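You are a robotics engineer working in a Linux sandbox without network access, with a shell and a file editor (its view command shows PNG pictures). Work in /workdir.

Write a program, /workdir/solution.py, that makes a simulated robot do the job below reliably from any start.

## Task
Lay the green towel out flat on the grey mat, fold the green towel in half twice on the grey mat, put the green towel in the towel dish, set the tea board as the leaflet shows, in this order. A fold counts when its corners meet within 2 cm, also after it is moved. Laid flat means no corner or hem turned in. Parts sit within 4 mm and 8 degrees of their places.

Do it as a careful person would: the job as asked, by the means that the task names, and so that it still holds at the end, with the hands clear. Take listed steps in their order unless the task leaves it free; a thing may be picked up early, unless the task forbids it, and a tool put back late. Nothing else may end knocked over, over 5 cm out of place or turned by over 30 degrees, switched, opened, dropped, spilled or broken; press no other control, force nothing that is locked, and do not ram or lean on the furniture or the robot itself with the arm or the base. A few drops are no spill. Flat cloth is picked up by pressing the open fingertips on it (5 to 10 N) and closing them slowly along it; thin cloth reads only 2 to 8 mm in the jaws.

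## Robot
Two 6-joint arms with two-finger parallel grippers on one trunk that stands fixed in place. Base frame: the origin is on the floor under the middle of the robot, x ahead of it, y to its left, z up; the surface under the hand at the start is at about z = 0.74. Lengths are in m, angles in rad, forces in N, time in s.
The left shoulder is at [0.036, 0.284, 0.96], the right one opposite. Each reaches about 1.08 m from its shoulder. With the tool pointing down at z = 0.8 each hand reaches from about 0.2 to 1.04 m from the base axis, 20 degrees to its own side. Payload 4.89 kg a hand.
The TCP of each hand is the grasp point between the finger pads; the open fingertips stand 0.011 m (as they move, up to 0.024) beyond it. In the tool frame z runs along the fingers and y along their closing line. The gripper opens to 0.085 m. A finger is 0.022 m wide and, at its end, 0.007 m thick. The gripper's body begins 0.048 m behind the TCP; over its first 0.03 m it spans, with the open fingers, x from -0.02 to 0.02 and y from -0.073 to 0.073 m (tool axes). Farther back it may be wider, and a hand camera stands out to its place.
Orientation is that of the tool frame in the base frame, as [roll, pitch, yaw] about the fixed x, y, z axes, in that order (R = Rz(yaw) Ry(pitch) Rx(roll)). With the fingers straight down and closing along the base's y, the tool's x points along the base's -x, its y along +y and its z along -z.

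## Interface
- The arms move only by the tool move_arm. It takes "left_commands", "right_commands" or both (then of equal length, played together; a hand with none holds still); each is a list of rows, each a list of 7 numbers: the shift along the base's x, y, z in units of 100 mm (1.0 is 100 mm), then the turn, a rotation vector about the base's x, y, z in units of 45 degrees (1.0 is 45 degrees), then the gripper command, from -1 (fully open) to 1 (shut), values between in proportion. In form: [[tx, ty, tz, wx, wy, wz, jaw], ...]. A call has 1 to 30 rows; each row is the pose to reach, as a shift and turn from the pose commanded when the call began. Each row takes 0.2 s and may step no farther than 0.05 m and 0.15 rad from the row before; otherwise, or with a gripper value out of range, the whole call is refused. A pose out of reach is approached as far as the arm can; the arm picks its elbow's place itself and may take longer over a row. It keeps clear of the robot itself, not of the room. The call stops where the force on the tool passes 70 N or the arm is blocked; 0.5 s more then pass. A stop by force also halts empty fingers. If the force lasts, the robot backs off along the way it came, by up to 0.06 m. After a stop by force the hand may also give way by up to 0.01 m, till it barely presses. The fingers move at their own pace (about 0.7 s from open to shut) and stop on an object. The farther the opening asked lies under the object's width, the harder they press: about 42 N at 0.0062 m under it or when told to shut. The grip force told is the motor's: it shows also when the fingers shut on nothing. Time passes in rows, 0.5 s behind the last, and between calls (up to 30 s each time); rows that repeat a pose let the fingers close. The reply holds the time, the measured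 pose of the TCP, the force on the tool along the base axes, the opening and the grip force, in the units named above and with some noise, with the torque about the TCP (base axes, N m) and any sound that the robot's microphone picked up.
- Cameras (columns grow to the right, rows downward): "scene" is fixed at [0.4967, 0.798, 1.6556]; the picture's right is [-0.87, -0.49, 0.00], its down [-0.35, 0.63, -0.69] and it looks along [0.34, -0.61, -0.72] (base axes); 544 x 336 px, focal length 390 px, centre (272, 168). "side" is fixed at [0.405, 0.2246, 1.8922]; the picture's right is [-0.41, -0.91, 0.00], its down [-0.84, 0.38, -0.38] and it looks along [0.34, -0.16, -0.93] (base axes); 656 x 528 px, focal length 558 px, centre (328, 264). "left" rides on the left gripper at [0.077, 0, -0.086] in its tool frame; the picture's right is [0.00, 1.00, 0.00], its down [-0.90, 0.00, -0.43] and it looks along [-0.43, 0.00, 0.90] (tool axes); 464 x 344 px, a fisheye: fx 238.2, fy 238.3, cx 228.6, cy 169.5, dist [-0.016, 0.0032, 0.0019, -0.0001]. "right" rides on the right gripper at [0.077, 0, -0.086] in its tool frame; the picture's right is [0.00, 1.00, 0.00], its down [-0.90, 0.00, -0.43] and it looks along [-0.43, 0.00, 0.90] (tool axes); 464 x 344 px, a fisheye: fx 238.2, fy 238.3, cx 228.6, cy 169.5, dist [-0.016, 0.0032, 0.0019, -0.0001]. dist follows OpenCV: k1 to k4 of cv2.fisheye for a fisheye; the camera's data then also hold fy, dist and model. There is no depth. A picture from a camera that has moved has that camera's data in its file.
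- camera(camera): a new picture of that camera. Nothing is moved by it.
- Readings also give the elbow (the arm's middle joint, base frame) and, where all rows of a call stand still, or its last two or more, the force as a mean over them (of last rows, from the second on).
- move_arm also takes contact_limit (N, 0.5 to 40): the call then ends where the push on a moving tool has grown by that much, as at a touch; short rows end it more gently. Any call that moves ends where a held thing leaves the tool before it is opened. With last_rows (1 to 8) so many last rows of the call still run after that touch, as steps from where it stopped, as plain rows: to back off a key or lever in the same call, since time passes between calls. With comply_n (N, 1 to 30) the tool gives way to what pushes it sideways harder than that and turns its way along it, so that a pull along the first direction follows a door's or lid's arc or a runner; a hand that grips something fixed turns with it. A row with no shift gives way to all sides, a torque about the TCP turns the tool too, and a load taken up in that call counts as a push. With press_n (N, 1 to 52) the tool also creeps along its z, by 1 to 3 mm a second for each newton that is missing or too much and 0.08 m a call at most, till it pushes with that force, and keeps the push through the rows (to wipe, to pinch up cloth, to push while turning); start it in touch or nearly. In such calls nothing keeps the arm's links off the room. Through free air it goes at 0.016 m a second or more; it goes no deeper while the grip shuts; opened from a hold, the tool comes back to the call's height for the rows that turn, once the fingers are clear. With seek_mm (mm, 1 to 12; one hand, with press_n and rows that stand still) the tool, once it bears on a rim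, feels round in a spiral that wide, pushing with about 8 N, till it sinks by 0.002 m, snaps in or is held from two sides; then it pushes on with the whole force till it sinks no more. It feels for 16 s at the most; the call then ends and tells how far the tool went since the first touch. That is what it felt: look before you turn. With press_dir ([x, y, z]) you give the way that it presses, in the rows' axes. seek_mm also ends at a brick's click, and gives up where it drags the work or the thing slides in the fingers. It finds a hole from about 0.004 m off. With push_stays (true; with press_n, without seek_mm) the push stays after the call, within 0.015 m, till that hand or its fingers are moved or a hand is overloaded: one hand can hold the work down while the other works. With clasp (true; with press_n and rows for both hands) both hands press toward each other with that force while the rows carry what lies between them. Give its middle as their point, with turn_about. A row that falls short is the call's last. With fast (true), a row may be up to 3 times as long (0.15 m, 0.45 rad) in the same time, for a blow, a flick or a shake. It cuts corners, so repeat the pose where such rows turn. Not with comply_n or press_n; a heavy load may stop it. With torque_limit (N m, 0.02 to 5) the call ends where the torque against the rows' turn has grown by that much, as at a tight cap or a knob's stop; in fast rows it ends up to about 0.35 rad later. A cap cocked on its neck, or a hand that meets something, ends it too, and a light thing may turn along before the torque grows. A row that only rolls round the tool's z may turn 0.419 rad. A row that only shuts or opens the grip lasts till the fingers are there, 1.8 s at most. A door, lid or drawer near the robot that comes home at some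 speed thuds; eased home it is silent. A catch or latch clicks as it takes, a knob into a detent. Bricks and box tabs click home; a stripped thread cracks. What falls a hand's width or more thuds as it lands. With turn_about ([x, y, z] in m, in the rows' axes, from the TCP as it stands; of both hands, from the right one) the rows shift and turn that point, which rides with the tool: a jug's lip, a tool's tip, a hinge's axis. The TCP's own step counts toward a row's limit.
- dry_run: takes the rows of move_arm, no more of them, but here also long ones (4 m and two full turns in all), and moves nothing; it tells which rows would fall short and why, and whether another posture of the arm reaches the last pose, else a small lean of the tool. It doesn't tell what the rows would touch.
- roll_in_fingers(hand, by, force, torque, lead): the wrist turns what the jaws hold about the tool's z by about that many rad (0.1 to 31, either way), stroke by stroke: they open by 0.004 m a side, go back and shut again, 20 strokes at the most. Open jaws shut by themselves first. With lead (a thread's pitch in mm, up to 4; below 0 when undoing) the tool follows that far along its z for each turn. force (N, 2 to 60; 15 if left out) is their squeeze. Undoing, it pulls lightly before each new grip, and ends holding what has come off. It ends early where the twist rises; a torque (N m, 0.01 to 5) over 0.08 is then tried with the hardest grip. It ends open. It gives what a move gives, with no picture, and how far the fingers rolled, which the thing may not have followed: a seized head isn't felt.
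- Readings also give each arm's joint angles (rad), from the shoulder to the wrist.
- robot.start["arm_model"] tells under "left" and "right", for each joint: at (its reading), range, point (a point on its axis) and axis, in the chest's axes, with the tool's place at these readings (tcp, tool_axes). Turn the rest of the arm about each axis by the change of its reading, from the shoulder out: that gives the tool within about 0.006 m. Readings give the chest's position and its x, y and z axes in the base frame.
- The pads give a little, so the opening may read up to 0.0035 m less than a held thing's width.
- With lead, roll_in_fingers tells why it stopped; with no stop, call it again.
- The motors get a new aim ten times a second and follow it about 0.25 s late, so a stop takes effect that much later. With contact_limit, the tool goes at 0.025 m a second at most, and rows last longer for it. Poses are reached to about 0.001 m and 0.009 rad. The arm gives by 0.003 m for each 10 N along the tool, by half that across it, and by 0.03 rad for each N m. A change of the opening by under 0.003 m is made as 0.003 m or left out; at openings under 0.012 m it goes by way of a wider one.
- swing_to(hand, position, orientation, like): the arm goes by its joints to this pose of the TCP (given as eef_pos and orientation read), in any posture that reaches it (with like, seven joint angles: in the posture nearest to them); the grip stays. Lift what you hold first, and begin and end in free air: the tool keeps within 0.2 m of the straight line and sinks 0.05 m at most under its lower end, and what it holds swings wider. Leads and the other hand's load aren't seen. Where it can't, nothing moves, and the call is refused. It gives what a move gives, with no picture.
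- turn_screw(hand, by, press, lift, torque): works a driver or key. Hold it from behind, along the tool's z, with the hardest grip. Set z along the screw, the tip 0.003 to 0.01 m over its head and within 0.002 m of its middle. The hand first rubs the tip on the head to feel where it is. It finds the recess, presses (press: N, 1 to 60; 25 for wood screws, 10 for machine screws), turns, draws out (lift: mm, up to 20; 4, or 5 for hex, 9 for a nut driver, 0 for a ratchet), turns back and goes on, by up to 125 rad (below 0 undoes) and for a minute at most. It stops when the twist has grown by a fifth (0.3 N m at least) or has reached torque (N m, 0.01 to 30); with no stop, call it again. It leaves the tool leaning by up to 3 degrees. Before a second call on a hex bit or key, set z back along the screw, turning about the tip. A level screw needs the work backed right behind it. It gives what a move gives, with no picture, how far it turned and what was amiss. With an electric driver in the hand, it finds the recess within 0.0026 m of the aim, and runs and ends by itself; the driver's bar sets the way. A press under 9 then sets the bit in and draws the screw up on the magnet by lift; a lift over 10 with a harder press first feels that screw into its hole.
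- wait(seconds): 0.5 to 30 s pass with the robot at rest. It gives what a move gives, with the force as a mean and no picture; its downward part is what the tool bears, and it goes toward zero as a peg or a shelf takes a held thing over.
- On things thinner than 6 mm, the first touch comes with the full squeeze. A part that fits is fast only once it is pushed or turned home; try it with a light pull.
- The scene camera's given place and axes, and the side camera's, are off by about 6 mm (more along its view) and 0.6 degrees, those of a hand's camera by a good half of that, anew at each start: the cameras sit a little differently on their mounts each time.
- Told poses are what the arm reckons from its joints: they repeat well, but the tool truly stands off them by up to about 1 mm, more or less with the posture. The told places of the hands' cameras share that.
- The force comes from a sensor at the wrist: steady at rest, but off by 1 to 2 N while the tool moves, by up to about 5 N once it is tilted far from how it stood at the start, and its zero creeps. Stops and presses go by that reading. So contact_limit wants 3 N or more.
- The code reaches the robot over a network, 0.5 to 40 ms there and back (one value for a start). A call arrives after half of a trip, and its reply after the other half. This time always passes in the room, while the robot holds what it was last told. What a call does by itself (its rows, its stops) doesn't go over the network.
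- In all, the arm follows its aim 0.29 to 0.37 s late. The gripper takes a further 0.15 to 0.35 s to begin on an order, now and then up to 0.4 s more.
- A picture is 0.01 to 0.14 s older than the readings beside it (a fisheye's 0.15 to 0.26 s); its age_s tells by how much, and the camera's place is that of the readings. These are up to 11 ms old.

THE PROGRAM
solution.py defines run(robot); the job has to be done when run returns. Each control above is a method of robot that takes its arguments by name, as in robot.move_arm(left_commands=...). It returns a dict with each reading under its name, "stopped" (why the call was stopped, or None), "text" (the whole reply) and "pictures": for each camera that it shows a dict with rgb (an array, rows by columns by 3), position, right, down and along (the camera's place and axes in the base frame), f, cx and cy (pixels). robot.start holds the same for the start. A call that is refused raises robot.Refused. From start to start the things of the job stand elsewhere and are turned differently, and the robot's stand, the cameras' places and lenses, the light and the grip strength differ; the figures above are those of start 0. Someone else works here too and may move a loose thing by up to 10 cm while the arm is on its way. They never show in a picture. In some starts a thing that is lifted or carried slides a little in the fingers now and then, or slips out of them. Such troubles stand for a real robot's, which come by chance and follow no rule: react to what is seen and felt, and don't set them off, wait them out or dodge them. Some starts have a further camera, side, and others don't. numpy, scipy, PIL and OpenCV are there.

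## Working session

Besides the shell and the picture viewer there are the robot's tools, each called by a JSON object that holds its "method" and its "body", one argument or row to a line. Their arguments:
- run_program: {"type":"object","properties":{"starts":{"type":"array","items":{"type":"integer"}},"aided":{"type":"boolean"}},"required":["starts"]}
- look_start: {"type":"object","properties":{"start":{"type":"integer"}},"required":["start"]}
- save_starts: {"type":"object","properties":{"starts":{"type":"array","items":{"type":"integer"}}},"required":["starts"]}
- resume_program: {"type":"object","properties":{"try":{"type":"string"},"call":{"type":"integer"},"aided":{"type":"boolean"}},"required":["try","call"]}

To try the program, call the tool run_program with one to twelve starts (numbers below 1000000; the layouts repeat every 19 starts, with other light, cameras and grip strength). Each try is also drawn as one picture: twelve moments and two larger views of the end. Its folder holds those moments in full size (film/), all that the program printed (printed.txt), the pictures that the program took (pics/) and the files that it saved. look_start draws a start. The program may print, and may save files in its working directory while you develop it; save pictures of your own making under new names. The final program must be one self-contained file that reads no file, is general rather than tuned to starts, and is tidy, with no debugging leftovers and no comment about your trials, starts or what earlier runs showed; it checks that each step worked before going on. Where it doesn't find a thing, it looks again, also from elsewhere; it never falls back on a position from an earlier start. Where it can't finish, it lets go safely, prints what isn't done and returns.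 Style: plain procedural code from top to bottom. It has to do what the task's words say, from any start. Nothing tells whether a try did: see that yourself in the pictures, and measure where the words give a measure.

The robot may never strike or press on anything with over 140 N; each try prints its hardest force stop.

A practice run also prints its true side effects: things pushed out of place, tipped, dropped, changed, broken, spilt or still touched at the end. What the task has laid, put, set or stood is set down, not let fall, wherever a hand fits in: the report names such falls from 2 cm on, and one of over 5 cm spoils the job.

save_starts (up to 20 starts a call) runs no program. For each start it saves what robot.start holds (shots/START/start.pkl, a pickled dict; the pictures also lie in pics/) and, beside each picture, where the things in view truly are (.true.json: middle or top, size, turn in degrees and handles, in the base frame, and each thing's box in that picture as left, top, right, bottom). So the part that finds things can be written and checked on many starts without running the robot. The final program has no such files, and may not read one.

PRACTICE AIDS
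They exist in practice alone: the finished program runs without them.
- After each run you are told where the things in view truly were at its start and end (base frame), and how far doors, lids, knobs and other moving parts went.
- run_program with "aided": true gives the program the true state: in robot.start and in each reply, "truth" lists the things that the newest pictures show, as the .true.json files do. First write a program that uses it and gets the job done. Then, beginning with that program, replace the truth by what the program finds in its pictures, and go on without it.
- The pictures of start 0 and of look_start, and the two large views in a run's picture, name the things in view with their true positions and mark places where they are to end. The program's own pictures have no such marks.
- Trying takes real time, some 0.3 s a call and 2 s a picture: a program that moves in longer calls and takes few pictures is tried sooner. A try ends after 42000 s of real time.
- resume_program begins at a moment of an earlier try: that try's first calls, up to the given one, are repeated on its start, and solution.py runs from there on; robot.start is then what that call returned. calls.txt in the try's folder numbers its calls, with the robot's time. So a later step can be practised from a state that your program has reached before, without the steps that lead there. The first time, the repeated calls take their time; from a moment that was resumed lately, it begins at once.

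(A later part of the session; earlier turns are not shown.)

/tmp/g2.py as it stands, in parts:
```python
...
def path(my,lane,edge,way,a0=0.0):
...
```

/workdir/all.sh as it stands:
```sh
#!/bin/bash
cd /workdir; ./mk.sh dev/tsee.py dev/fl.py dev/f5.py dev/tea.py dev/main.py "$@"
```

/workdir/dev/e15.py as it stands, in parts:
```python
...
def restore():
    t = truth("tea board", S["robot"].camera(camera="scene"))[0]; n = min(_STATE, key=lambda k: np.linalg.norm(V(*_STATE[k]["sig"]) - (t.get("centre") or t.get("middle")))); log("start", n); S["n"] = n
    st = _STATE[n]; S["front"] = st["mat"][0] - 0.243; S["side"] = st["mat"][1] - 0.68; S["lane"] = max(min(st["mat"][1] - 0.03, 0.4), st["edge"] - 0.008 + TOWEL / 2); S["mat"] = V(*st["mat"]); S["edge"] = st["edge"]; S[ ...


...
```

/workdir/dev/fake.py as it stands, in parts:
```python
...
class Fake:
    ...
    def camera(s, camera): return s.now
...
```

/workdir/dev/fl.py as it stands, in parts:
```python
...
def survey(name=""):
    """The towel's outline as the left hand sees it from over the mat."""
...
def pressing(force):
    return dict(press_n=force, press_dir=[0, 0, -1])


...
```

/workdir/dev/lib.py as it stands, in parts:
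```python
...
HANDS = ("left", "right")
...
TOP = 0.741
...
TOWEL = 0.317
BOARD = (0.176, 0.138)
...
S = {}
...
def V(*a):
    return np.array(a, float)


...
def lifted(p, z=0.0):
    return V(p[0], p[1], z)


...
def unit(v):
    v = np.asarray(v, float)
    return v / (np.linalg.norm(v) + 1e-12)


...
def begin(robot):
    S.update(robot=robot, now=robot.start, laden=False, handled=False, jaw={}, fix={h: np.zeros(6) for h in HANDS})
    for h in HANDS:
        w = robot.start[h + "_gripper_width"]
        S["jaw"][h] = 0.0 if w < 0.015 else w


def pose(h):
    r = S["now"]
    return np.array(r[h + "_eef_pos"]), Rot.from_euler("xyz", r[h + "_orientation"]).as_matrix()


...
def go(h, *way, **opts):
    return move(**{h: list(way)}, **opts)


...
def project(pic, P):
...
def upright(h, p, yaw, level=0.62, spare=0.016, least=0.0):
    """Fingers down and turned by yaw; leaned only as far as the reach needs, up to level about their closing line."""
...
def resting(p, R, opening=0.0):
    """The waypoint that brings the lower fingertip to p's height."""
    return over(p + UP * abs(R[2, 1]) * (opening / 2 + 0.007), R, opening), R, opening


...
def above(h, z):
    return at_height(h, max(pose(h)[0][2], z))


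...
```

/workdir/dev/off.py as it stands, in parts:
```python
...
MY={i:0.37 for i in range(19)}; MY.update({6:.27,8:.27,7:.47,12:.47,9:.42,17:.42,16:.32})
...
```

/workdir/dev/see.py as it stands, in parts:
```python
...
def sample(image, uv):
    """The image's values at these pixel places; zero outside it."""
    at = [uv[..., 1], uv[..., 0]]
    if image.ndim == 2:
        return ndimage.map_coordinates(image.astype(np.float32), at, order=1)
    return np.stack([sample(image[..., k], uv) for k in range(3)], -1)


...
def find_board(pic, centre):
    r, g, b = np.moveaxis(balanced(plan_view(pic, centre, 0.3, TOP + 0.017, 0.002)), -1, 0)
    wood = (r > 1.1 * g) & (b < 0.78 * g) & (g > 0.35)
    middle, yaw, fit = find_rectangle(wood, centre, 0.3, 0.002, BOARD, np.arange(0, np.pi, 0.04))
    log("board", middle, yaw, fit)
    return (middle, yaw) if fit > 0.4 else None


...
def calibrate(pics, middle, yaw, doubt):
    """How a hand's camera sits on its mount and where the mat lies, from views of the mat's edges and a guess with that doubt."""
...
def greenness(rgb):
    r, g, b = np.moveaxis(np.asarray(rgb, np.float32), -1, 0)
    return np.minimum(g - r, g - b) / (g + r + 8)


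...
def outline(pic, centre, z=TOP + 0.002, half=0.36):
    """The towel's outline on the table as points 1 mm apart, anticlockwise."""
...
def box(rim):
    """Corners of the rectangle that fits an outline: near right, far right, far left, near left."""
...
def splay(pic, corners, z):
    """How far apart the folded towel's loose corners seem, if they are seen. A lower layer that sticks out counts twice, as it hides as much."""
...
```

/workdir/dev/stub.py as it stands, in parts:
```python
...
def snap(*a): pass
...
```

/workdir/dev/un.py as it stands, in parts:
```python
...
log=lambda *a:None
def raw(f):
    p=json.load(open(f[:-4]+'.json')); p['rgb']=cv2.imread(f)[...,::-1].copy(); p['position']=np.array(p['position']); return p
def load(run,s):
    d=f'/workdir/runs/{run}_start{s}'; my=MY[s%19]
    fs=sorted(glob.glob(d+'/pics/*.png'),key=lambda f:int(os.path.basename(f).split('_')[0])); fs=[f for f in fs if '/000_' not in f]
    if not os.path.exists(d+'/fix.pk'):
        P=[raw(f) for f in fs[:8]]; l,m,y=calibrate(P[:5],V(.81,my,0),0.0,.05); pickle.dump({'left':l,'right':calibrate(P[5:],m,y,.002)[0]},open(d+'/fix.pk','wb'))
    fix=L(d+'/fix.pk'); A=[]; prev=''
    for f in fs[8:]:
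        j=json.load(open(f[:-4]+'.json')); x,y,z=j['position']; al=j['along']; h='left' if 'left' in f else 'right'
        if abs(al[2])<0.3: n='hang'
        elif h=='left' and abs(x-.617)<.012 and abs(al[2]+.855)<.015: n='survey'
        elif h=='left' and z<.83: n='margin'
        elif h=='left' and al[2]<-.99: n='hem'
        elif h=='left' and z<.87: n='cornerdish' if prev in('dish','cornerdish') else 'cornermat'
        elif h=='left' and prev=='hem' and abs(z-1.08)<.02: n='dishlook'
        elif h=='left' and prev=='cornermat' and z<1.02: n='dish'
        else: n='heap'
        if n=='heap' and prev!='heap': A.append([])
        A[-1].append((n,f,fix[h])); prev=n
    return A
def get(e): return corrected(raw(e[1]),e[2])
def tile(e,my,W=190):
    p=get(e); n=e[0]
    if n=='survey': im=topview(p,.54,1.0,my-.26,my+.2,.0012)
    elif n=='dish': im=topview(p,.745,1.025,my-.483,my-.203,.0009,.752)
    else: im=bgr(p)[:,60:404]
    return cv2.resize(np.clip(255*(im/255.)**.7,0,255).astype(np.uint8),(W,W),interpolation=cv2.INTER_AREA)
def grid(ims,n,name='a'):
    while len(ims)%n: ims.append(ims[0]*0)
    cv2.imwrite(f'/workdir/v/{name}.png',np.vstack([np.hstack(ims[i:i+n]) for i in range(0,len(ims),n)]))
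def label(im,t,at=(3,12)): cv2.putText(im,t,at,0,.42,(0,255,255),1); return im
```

View /workdir/v/a.png

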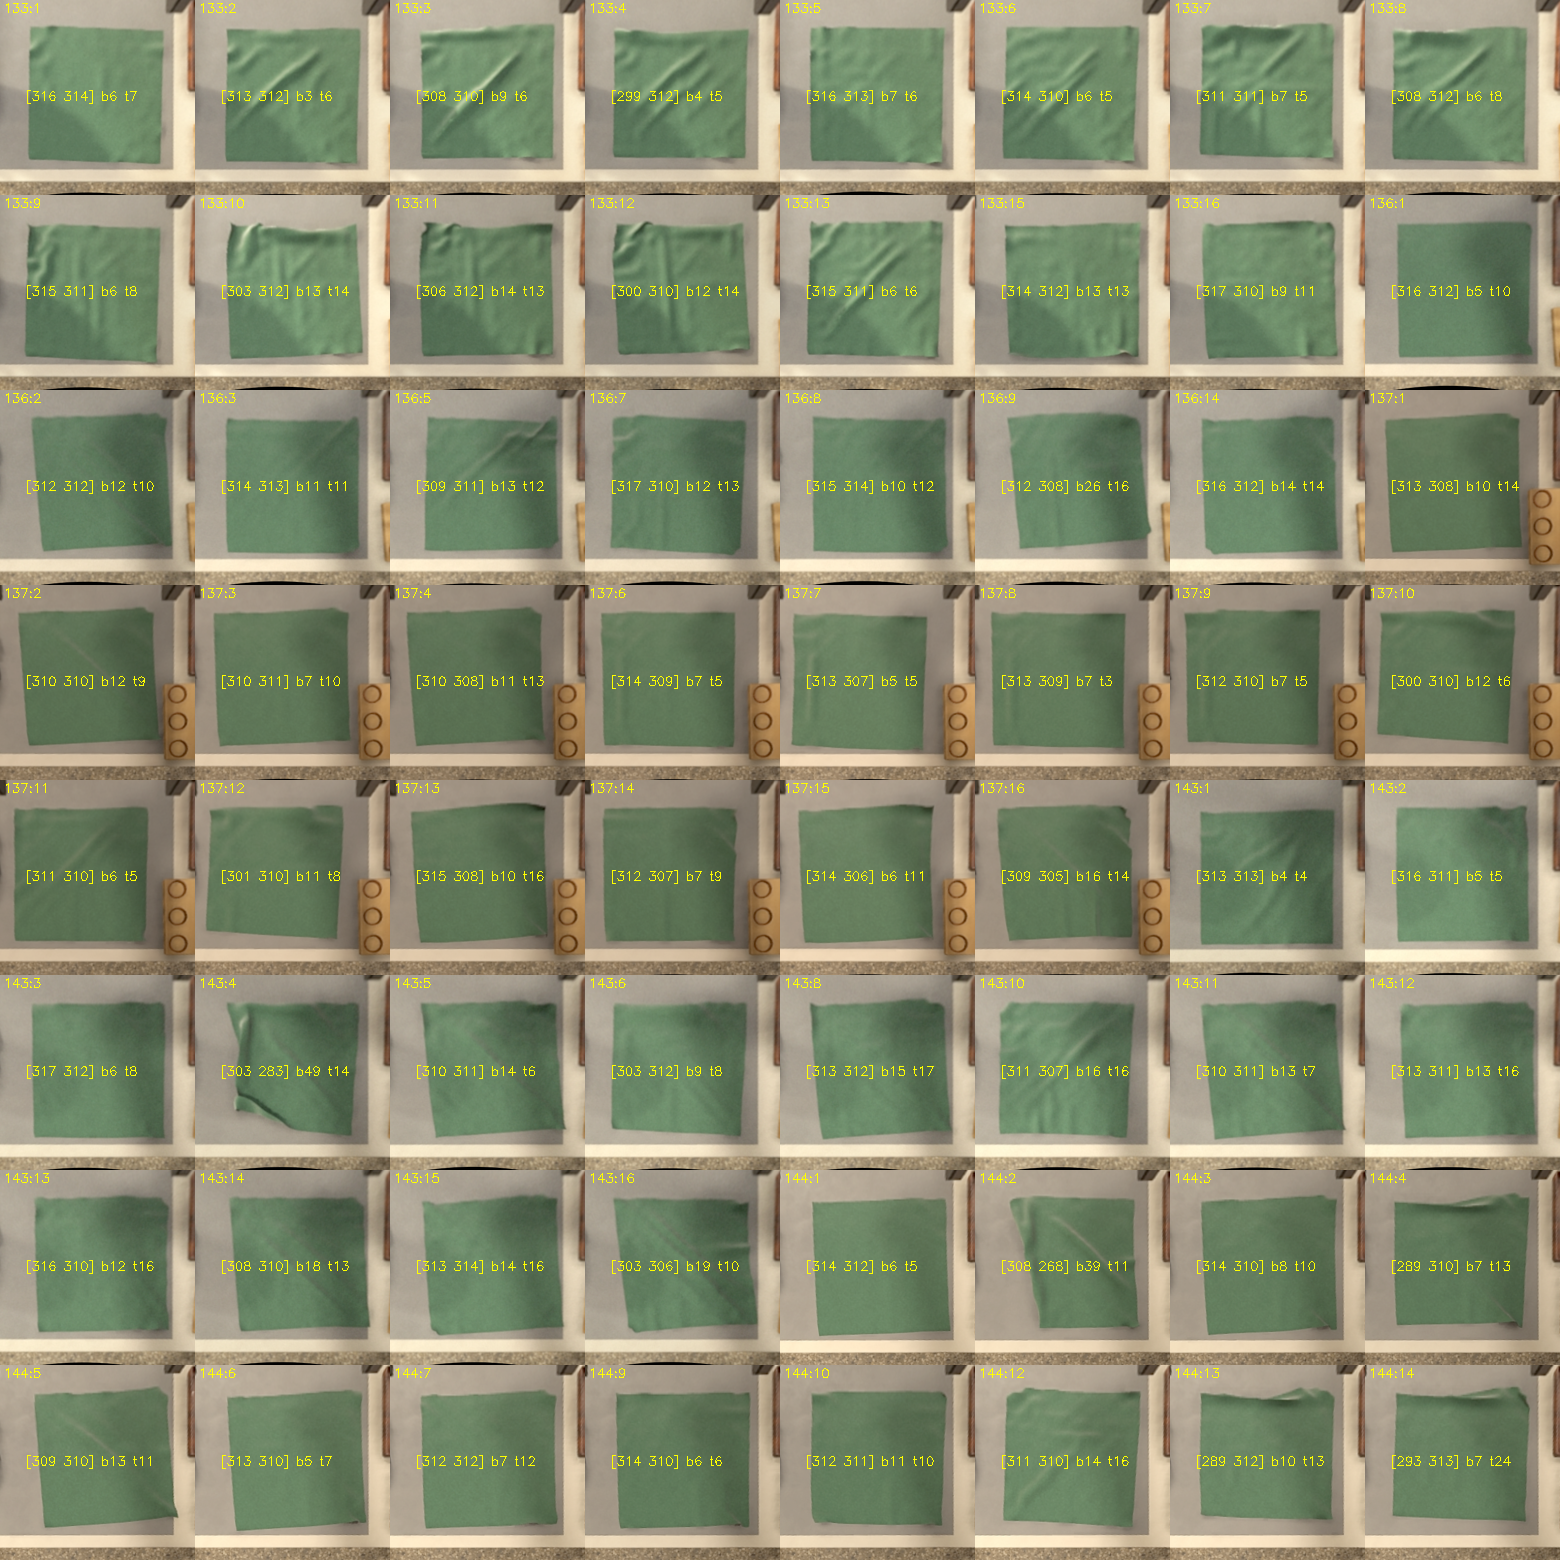

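```bash
cd /workdir && cat > /tmp/u2.py <<'E'
exec(open('/workdir/dev/un.py').read())
LOG=[]; log=lambda *a:LOG.append(str(a[0]))
def rect(p,c,z,res=0.00035):
    a,b=unit(c[2]-c[3]),unit(c[0]-c[3]); t=np.arange(-0.02,0.07,res)
    P=lifted(c[3],z)+t[::-1,None,None]*a+t[None,:,None]*b
    rgb=sample(p['rgb'],project(p,P)); g=np.log(rgb.sum(-1)+8)
    h=ndimage.gaussian_filter(g,1.2)-ndimage.gaussian_filter(g,9)
    im=cv2.cvtColor(np.clip(128+h*800,0,255).astype(np.uint8),cv2.COLOR_GRAY2BGR)
    im[greenness(cv2.GaussianBlur(rgb,(0,0),2))<0.015]//=np.array([2,2,1],np.uint8)
    return im
ims=[]
for s in map(int,sys.argv[2:]):
    my=MY[s%19]
    for k,a in enumerate(load(sys.argv[1],s)):
        for i,e in enumerate(a):
            if e[0].startswith('corner'):
                if a[i-1][0]!=e[0]: c=box(outline(get(a[i-1]),V(.81,my,0)) if e[0]=='cornermat' else outline(get(a[i-1]),V(.885,my-.343,0),.749,.2))
                z=.743 if e[0]=='cornermat' else .748; sp=splay(get(e),c,z)
                ims.append(label(label(rect(get(e),c,z),f'{s}:{k+1} {e[0][6:]} '+('%.1f'%(sp*1000) if sp is not None else 'None')),re.sub(r'splay|left |near |\.\d','',LOG[-1]),(60,30)))
grid(ims,6)
E
rm -f v/a.png; python3 /tmp/u2.py 080 133 134 135 136 137 138 139 140 142 143 144
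```

```text
(no output)
```

View /workdir/v/a.png

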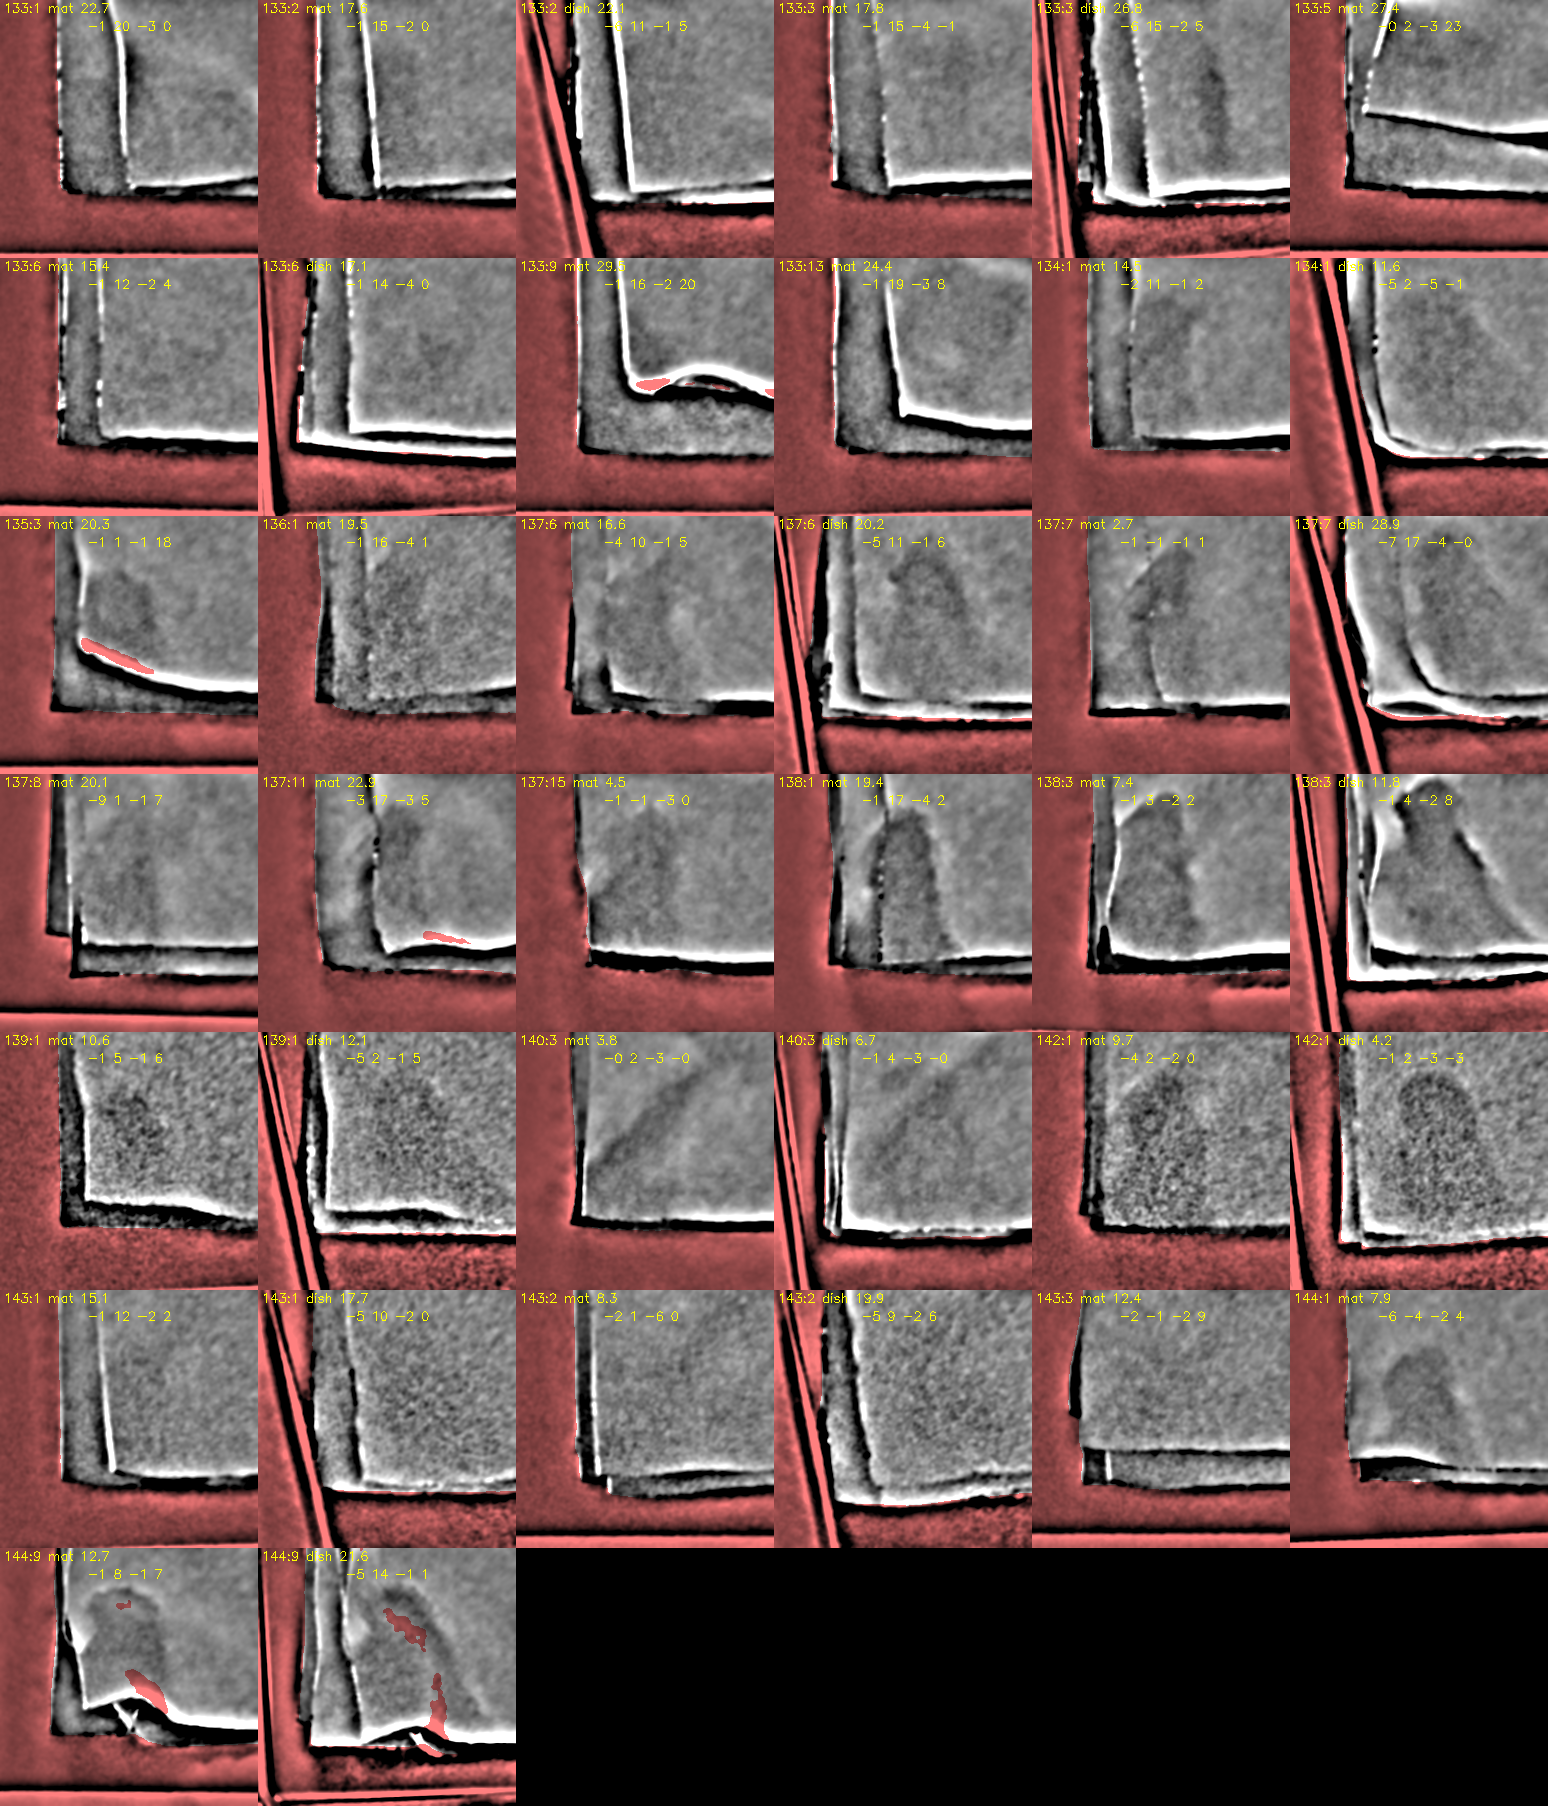

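```bash
cd /workdir; cat > /tmp/st.py <<'E'
import sys,glob,re,ast,numpy as np
rows=[]
for run in sys.argv[1:]:
  for d in sorted(glob.glob(f'/workdir/runs/{run}_start*')):
    cur=None
    for l in open(d+'/log.txt'):
        m=re.match(r'\s+towel (\w+) open \S+ own (\[\[.*\]\])',l)
        if m:
            o=np.array(ast.literal_eval(m[2]))*1000
            if m[1]=='one':
                cur={'s':run+':'+d.split('start')[1],'bare':[],'w':''}; rows.append(cur)
            if m[1]=='walk': flatc=o; cur=None
            if cur is not None: cur.setdefault(m[1],o); cur['flat']=flatc
        b=re.match(r'\s+hem end (\S+) slope (\S+) bare (\S+) contrast (\S+)',l)
        if b and cur: cur['bare'].append(float(b[3])*1000*(float(b[4])>3.5))
        if cur and l.startswith('RESULT') and not cur['w']: cur['w']=' '.join('%.1f'%(float(x)*1000) for x in re.findall(r'[\d.]+',l))
out=[]
for c in rows:
    if 'two' not in c or np.ptp(c['two'],axis=0).max()>45: continue
    f=c['flat']; i=lambda v:int(np.argmax(f@v)); nl,nr,fl,fr=i([-1,1,0]),i([-1,-1,0]),i([1,1,0]),i([1,-1,0])
    T,I2,B,I1=fl,nl,fr,nr
    g=lambda n,a,b,k:(c[n][a]-c[n][b])[k] if n in c else np.nan
    out.append([c['s'],c['w'],g('one',T,I2,0),g('one',B,I1,0),g('staggered',T,I2,0),g('staggered',B,I1,0),c['bare'][-2],g('lifted',T,I2,0),g('hung',T,I2,1),g('hung',B,I1,1),g('two',T,I2,1),g('two',I1,I2,1),g('two',B,I2,1),g('dish',T,I2,1),g('dish',I1,I2,1),g('dish',B,I2,1),g('two',T,I2,0),g('two',I1,I2,0),g('two',B,I2,0),g('two',T,B,2)])
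print('                  oneL oneR stgL stgR bare lift hngT hngB | twoT  I1   B |dishT  I1    B | xT  xI1  xB  dz')
for r in sorted(out,key=lambda r:r[10]): print('%-8s%-8s'%tuple(r[:2]),*['%4.0f'%v for v in r[2:]])
A=np.array([r[2:] for r in out]); print('mean            ',*['%4.0f'%v for v in np.nanmean(A,0)]); print('sd              ',*['%4.0f'%v for v in np.nanstd(A,0)])
print('corr twoT       ',*['%4.1f'%np.corrcoef(A[~np.isnan(A[:,k]),k],A[~np.isnan(A[:,k]),8])[0,1] for k in range(A.shape[1])])
E
python3 /tmp/st.py 075 078 079
```

```text
Traceback (most recent call last):
  File "/tmp/st.py", line 23, in <module>
    out.append([c['s'],c['w'],g('one',T,I2,0),g('one',B,I1,0),g('staggered',T,I2,0),g('staggered',B,I1,0),c['bare'][-2],g('lifted',T,I2,0),g('hung',T,I2,1),g('hung',B,I1,1),g('two',T,I2,1),g('two',I1,I2,1),g('two',B,I2,1),g('dish',T,I2,1),g('dish',I1,I2,1),g('dish',B,I2,1),g('two',T,I2,0),g('two',I1,I2,0),g('two',B,I2,0),g('two',T,B,2)])
                                                                                                          ~~~~~~~~~^^^^
IndexError: list index out of range
```

```bash
cd /workdir && sed -i "s/c\['bare'\]\[-2\]/([np.nan]*2+c['bare'])[-2]/" /tmp/st.py; python3 /tmp/st.py 075 078 079
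```

```text
                  oneL oneR stgL stgR bare lift hngT hngB | twoT  I1   B |dishT  I1    B | xT  xI1  xB  dz
075:86  3.2 2.4     2    4   -3   -3  nan   -4  -16   -2  -17    1    1  -12    2    5    3    3   14    6
079:114 3.2 2.8    -1    2   -8   -7   11   -8  -19   -4  -17    1    0  nan  nan  nan    0    0   14    6
079:116 3.2 2.9     1    5   -5   -2    8   -7  -17   -7  -15    0   -2  -10    2    5    2    1   11    6
078:108 3.6 2.3     3    4    0   -6   12   -2  -19  -11  -14    0   -5  -12    2    2   -2   -1    4    7
079:128 3.2 2.4     2    3   -9   -2   12  -14  -14  -17  -14    1  -11  nan  nan  nan    2    3   10    6
075:78  3.6 3.2     2    4   -3   -2  nan   -6  -16   -8  -13   -1   -4  -13    2    5   -1    0    8    6
075:81  2.8 2.8     1    2  -11   -5  nan  -11  -15  -39  -13   14  -20  -10   18   -6   -5    3   -4    4
079:114 2.8 2.0     2    1   -4   -8    9   -5  -15   -5  -13    1   -1   -8    4    9    3    1   15    6
078:113 3.1 1.9     2   -8   -7   -8   15   -9  -12  -23  -11    1  -14   -8   -1  -11    1    0   14    4
079:118 3.2 2.7     1    2   -4   -6   10   -6  -13   -6  -11   -9   -9   -7   -8   -5    2    0    6   11
079:115 3.6 3.2     0    1   -3   -5    8   -3  -12   -1  -10    0    0   -6   -1    6    1    0   12   10
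079:119 3.9 2.8     1    4   -3   -2    8   -5  -14   -9  -10    3   -3  -10    4    4    0    0    6    6
079:130 3.2 7.5     1   -1  -11   -3   12  -10  -10  -15  -10    2   -7   -5    4    4    1    5   15    4
078:102 3.2 2.9     0   15   -6    4   10   -5  -10   -1   -9  -10   -8   -7   -9   -4    0    0    9   12
078:107 3.3 3.0    -4    2   -9   -8    8   -8   -4   -4   -9  -11  -14   -7   -3   -1    9   -1   10   26
078:110 2.7 1.9     1    2   -2   -3   11   -4   -6  -13   -9    2   -6   -2    7    3    2    2   11   12
079:117 1.9 2.9     2   -2   -1  -14   14   -6  -18  -40   -9   -2  -35    1    3  -26   -4   -1    0    5
078:109 4.4 2.3     3    0   -1   -7   14   -4   -6  -15   -7   -1  -15   -3    2  -10    2    5    9    6
079:126 4.4 3.6     1    3   -7   -7    9   -7   -4   -4   -4   -4   -5   -2   -1    2    3    1    8    5
079:128 4.8 1.9     2    4   -1    0    9   -4   -5  -10   -4    5   -1   -3   15   13    0    2    9    8
079:128 3.2 2.4     4    1    3   -6   10    2   -7  -24   -4   16   -4  nan  nan  nan   -1    1    9   13
079:130 4.1 2.0     2    3   -7   -2   12   -9   -2   -1   -4   -3   -3   -3   -2    3    1    2   13    9
075:79  3.5 2.0     3  -10   -1  -19  nan   -3   -1  -26   -2    6   -6    2   13    9    4    5   13    8
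078:99  3.6 3.3     2    2   -4   -2   10   -7   -4   -7   -2    7    6   -1    8   19    3    2   14    8
079:118 4.0 2.7     2    1   -8   -2   13  -10   -6   -7   -2    6    4   -1    9   13    5    2   16    7
079:128 2.9 1.9     8   -1    8   -7   12    6   -4  -24   -2   12   -8    1   18   16   -3    0    8   14
078:103 4.3 1.9     4    2   -6   -3   11   -9   -4   -2   -1   -1   -2    0    1    6    2    1   12    4
078:111 3.0 6.5     2    0   -6   -5   11   -8   -1  -18   -1    7    3   -1   15   14    0    4   11    5
079:122 2.7 2.5     2   -3   -9   -4   11  -11   -1  -13   -1    4    0    1    5    5    4    5   14    5
079:120 4.8 6.7     3    0   -1   -7   11   -4   -3   -1    0  -12  -10    2   -8   -6    3    3    9    2
075:82  2.9 7.7     1    9   -3   -1  nan   -1   -7   -6    1    0    3    1    3    7    8   -1   14    5
078:104 3.2 3.2     3    8   -3    5   10  -14   -1   -5    2    5    9    1   14   23    8    1   14    5
079:118 4.0 2.1     1    2   -3   -1    9   -3    5   -2    2   -5   -5    1   -3    0    5    5   15   11
079:131 3.6 2.4     3    2    0   -3   10  -12   -2    0    2   -2    2    2   -6    3    4    5   14    4
075:80  3.6 1.9     2    0   -1   -5  nan   -1   11    0    8   -6   -5    6    8   12    4    1   13    6
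078:106 2.9 2.9     2    1   -2   -2    8   -1   11    5    8    6   12    7    9   16    6    1   16    5
079:118 2.7 2.3     1    2   -6   -1    8   -4   14    5   10    3   11  nan  nan  nan   12    0   20    8
078:112 4.1 3.6     3   -4   -3   -5   11   -3   14    0   13    2    6    7    8   14    6    1   15    5
mean                2    2   -4   -4   11   -6   -6   -9   -5    1   -4   -3    4    4    2    2   11    7
sd                  2    4    4    4    2    4    9   11    8    6    9    5    7   10    3    2    5    4
corr twoT         0.3 -0.2  0.2  0.1 -0.2  0.2  0.9  0.3  1.0  0.1  0.5  0.9  0.2  0.5  0.6  0.1  0.5 -0.1
```

```bash
cd /workdir && cat > dev/state2.py <<'E'
"""state2.py RUN STARTS... : prints code that restores the calibration of these unaided tries"""
exec(open('/workdir/dev/un.py').read())
out={}
for s in map(int,sys.argv[2:]):
    d=f'/workdir/runs/{sys.argv[1]}_start{s}'; my=MY[s%19]
    P=[raw(f) for f in sorted(glob.glob(d+'/pics/0[0-9][0-9]_*.png')) if '/000_' not in f][:8]
    l,m,y=calibrate(P[:5],V(.81,my,0),0.0,.05); r=calibrate(P[5:],m,y,.002)[0]; b=find_board(P[-1],m+[-.1,-.3,TOP])
    out[s]=dict(left=l.round(5).tolist(),right=r.round(5).tolist(),mat=m.round(4).tolist(),edge=round(float(max(m[1]-.195,b[0][1]+abs(V(np.sin(b[1]),np.cos(b[1])))@BOARD/2+.03)),4),sig=json.load(open(d+'/pics/000_scene.json'))['position'])
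print('_STATE =',out)
print('''def restore():
    t = S["robot"].camera(camera="scene")["pictures"]["scene"]["position"]; n = min(_STATE, key=lambda k: np.linalg.norm(V(*_STATE[k]["sig"]) - t)); log("start", n); S["n"] = n
    st = _STATE[n]; S["front"] = st["mat"][0] - 0.243; S["side"] = st["mat"][1] - 0.68; S["lane"] = max(min(st["mat"][1] - 0.03, 0.4), st["edge"] - 0.008 + TOWEL / 2); S["mat"] = V(*st["mat"]); S["edge"] = st["edge"]; S["fix"] = {h: V(*st[h]) for h in HANDS}
''')
E
python3 dev/state2.py 080 133 135 136 137 138 140 141 143 144 > dev/st80.py; cut -c1-260 dev/st80.py | head -1
python3 - <<'E'
exec(open('/workdir/dev/un.py').read())
for s in (133,135,136,137,138,140,141,143,144):
    for k,a in enumerate(load('080',s)[:2]): print(s,k+1,' '.join(e[0][:3]+e[0][6:7]+os.path.basename(e[1]).split('_')[0] for e in a[-9:] if e[0]!='hang'))
E
cat > dev/e30.py <<'E'


def run(robot):
    begin(robot); restore()
    corners = box(survey("two"))
    order = np.argsort(-S["own"][:, 2])
    a, b = unit(corners[2] - corners[3]), unit(corners[0] - corners[3])
    for force, opening, inset, way in ((4, 0.0, (0.02, 0.04), -0.008 * b), (4, 0.0, (0.02, 0.035), -0.008 * b), (4, 0.0, (0.02, 0.1), 0.016 * b),
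                                       (7, 0.04, (0.04, 0.04), -0.008 * b), (7, 0.04, (0.04, 0.035), -0.008 * b), (7, 0.04, (0.04, 0.1), 0.016 * b),
                                       (2.5, 0.0, (0.02, 0.04), -0.016 * b), (4, 0.0, (0.025, 0.025), -0.008 * a)):
        before = S["own"][order]
        start = corners[3] + inset[0] * a + inset[1] * b
        R = upright("left", lifted(start, TOP), 0.0, spare=0.02)
        go("left", *[resting(lifted(start, TOP + z), R, opening) for z in (0.07, 0.02)], hold=2)
        go("left", resting(lifted(start, TOP + 0.007), R, opening), step=0.008)
        go("left", (None,), hold=3, **pressing(force)); say("pressed")
        go("left", (pose("left")[0] + way,), step=0.003, hold=1, **pressing(force))
        go("left", above("left", 0.84), hold=1)
        snap("left", "tugged")
        print(force, opening, (way * 1000).round()[:2], ((S["own"][order] - before) * 1000).round().astype(int).tolist())
E
./all.sh dev/st80.py dev/e30.py
```

```text
_STATE = {133: {'left': [-0.00036, 0.00295, 0.00098, 0.00226, -0.00398, 0.00189], 'right': [-0.00015, 0.00389, 0.00579, -0.00101, -0.00398, -0.00259], 'mat': [0.8099, 0.37, 0.0], 'edge': 0.175, 'sig': [0.2605, 1.2199, 1.6054]}, 135: {'left': [0.00066, 0.00187,
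133 1 mar156 mar164 mar172 mar180 sur182 hem185 diso209 sur212 corm215
133 2 mar358 mar365 sur368 hem370 diso396 sur398 corm401 dis416 cord419
135 1 sur144 sur151 sur168 mar170 mar178 sur180 hem182 diso207 sur209
135 2 sur274 sur288 sur294 sur300 sur308 sur314 sur320 sur327
136 1 sur133 sur155 mar158 mar166 sur168 hem170 diso195 sur197 corm200
136 2 sur275 sur290 sur295 sur301 sur308 sur314 sur321 sur328 sur334
137 1 sur074 sur091 sur097 sur104 sur111 sur118 sur125 sur132
137 2 sur226 sur244 sur249 sur255 sur262 sur268 sur275 sur282 sur289
138 1 sur132 sur149 mar152 mar160 sur162 hem164 diso189 sur191 corm194
138 2 
140 1 hea028 sur069 sur086
140 2 sur218 sur225 sur231 sur238 sur259 mar261 mar269 sur271 hem273
141 1 sur147 sur154 sur161 sur167 sur184 mar186 mar194 sur196 hem198
141 2 sur279 sur294
143 1 mar165 mar173 sur175 hem177 diso202 sur204 corm207 dis224 cord227
143 2 mar413 mar420 sur422 hem425 diso449 sur451 corm454 dis471 cord474
144 1 sur153 mar155 mar164 mar172 sur174 hem176 diso202 sur204 corm207
144 2 sur286 sur302 sur307 sur313 sur320 sur326 sur332 sur339 sur345
```

{"method": "resume_program", "body": {
  "try": "080_start133",
  "call": 212,
  "aided": true
}}

```text
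start 133: the program crashed; ended at 448 s after 5 calls; force stops 0; side effects: tea cloth is still touched; picture: runs/081_start133/film.png
truly, at the start (base frame, m): green towel middle [0.973, -0.197, 0.758], its own corners [[0.983, -0.15, 0.741], [1.053, -0.249, 0.766], [0.984, -0.303, 0.741], [0.864, -0.089, 0.741]], 32% lying open; grey mat top [0.81, 0.37, 0.741], turned -90.0 degrees; towel dish top [0.885, 0.027, 0.744], turned -90.0 degrees; tea board middle [0.643, 0.024, 0.75], turned 92.0 degrees; clay teapot middle [0.761, -0.162, 0.766], turned -94.0 degrees; tea strainer middle [0.716, -0.289, 0.759], turned -172.0 degrees; teapot lid middle [0.779, -0.257, 0.756], turned -94.0 degrees; tasting cup middle [0.653, -0.111, 0.757], turned 87.0 degrees; tasting cup middle [0.642, -0.185, 0.757], turned -84.0 degrees; tasting cup middle [0.64, -0.26, 0.757], turned -64.0 degrees; leaflet middle [0.57, -0.447, 0.873], turned 0.0 degrees; brown sugar jar middle [0.605, -0.605, 0.807], turned 0.0 degrees
truly, at the end (base frame, m): green towel middle [0.745, 0.151, 1.32], its own corners [[0.728, 0.102, 1.26], [0.754, 0.17, 1.121], [0.78, 0.205, 1.236], [0.756, 0.139, 1.499]], 14% lying open; grey mat top [0.81, 0.37, 0.741], turned -90.0 degrees; towel dish top [0.885, 0.027, 0.744], turned -90.0 degrees; tea board middle [0.643, 0.024, 0.75], turned 92.0 degrees; clay teapot middle [0.761, -0.162, 0.766], turned -94.0 degrees; tea strainer middle [0.716, -0.289, 0.759], turned -172.0 degrees; teapot lid middle [0.779, -0.257, 0.756], turned -94.0 degrees; tasting cup middle [0.653, -0.111, 0.757], turned 87.0 degrees; tasting cup middle [0.642, -0.185, 0.757], turned -84.0 degrees; tasting cup middle [0.64, -0.26, 0.757], turned -64.0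 degrees
Traceback (most recent call last):
  File "solution.py", line 1554, in run
    corners = box(survey("two"))
                  ~~~~~~^^^^^^^
  File "solution.py", line 726, in survey
    raise Trouble("the green towel does not lie on the mat")
<run_path>.Trouble: the green towel does not lie on the mat
```

```bash
cd /workdir; cat > /tmp/u3.py <<'E'
exec(open('/workdir/dev/un.py').read())
ims=[]; n=int(sys.argv[2])
for sa in sys.argv[3:]:
    s,k=map(int,sa.split(':')[:2]); my=MY[s%19]; a=load(sys.argv[1],s)[k-1]
    h=[e for e in a if e[0]=='hang']; sel=[e for e in a if e[0]!='hang' or h.index(e)%3==1]
    sel=sel[-n:] if sa.count(':')<2 else sel[:n]
    row=[label(tile(e,my,1560//n),f'{s}:{k} '+os.path.basename(e[1])[:-4]) for e in sel]
    ims+=row+[row[0]*0]*(n-len(row))
grid(ims,n)
E
rm -f v/a.png; python3 /tmp/u3.py 080 7 135:4 141:5 140:1 141:2 138:2 141:3 136:4
```

```text
(no output)
```

View /workdir/v/a.png

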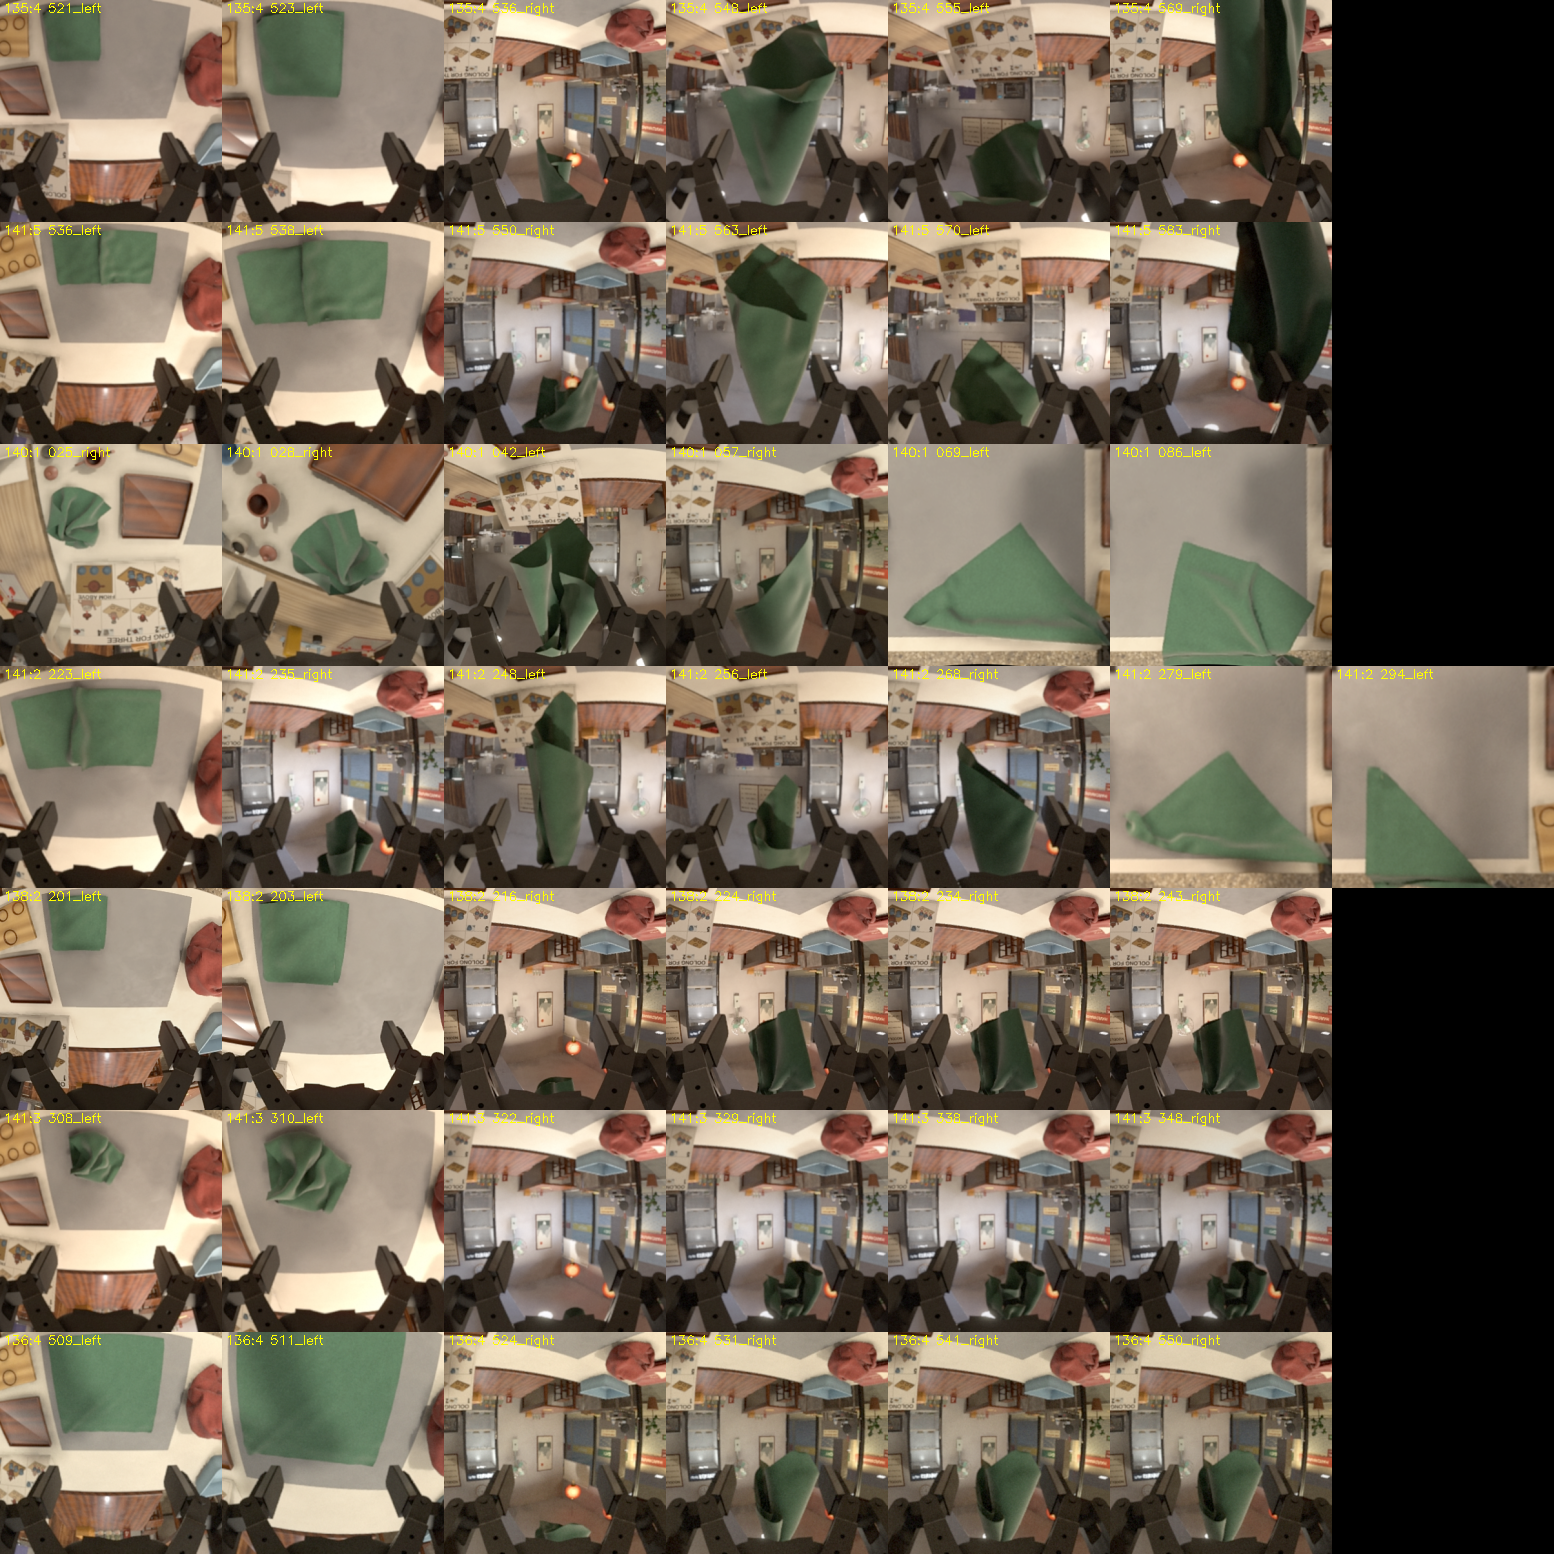

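```bash
cd /workdir && cat >> dev/un.py <<'E'
def call(e):
    d=os.path.dirname(os.path.dirname(e[1])); fs=sorted([f for f in glob.glob(d+'/pics/*.png') if '/000_' not in f],key=lambda f:int(os.path.basename(f).split('_')[0]))
    return [int(l.split()[0]) for l in open(d+'/calls.txt') if 'camera' in l][fs.index(e[1])]
E
python3 - <<'E'
exec(open('/workdir/dev/un.py').read())
for s in (133,135,136,137,138,140,141,143,144):
    for k,a in enumerate(load('080',s)[:1]): print(s,k+1,' '.join(e[0][:3]+e[0][6:7]+str(call(e)) for e in a[-9:] if e[0]!='hang'))
E
grep -B16 "TROUBLE the towel fell" runs/079_start114/log.txt | cut -c1-200 | sed 's/towel hang open//' | grep -v "^ *$" | tail -9
```

```text
133 1 mar124 mar131 mar138 mar145 sur147 hem149 diso171 sur173 corm176
135 1 sur115 sur121 sur135 mar137 mar144 sur146 hem148 diso170 sur172
136 1 sur106 sur125 mar127 mar134 sur136 hem138 diso160 sur162 corm165
137 1 sur57 sur70 sur75 sur81 sur87 sur93 sur99 sur105
138 1 sur104 sur119 mar121 mar128 sur130 hem132 diso154 sur156 corm159
140 1 hea22 sur53 sur66
141 1 sur118 sur124 sur130 sur136 sur150 mar152 mar159 sur161 hem163
143 1 mar133 mar140 sur142 hem144 diso166 sur168 corm171 dis186 cord189
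144 1 sur122 mar124 mar131 mar138 sur140 hem142 diso165 sur167 corm170
    0.14 own [[0.789, 0.08, 1.317], [0.702, 0.177, 1.154], [0.805, 0.114, 1.27], [0.752, 0.137, 1.542]] top 1.567 spread 0.393 k151
    0.14 own [[0.789, 0.08, 1.317], [0.701, 0.177, 1.154], [0.805, 0.114, 1.27], [0.752, 0.137, 1.542]] top 1.567 spread 0.393 k152
    0.14 own [[0.789, 0.08, 1.317], [0.701, 0.176, 1.154], [0.805, 0.114, 1.27], [0.752, 0.137, 1.542]] top 1.567 spread 0.393 k153
TIP l [0.695 0.177 1.157] len 0.393 [-0.006  0.001  0.003] lowest 1.154
corner t=1198.3 wall=3270  | l [0.6921, 0.1786, 1.116] F[-2.7, -4.3, 1.6] w=0.0008 | r [0.7296, 0.1253, 1.5078] F[-1.2, 1.8, -1.4] w=0.0016
    0.14 own [[0.64, 0.214, 1.315], [0.682, 0.229, 1.489], [0.732, 0.224, 1.223], [0.765, 0.245, 1.167]] top 1.522 spread 0.333 k154
    0.14 own [[0.641, 0.214, 1.315], [0.682, 0.229, 1.489], [0.732, 0.224, 1.223], [0.765, 0.246, 1.167]] top 1.522 spread 0.333 k155
    0.14 own [[0.64, 0.214, 1.315], [0.682, 0.229, 1.489], [0.731, 0.225, 1.222], [0.764, 0.246, 1.166]] top 1.521 spread 0.334 k156
TROUBLE the towel fell
```

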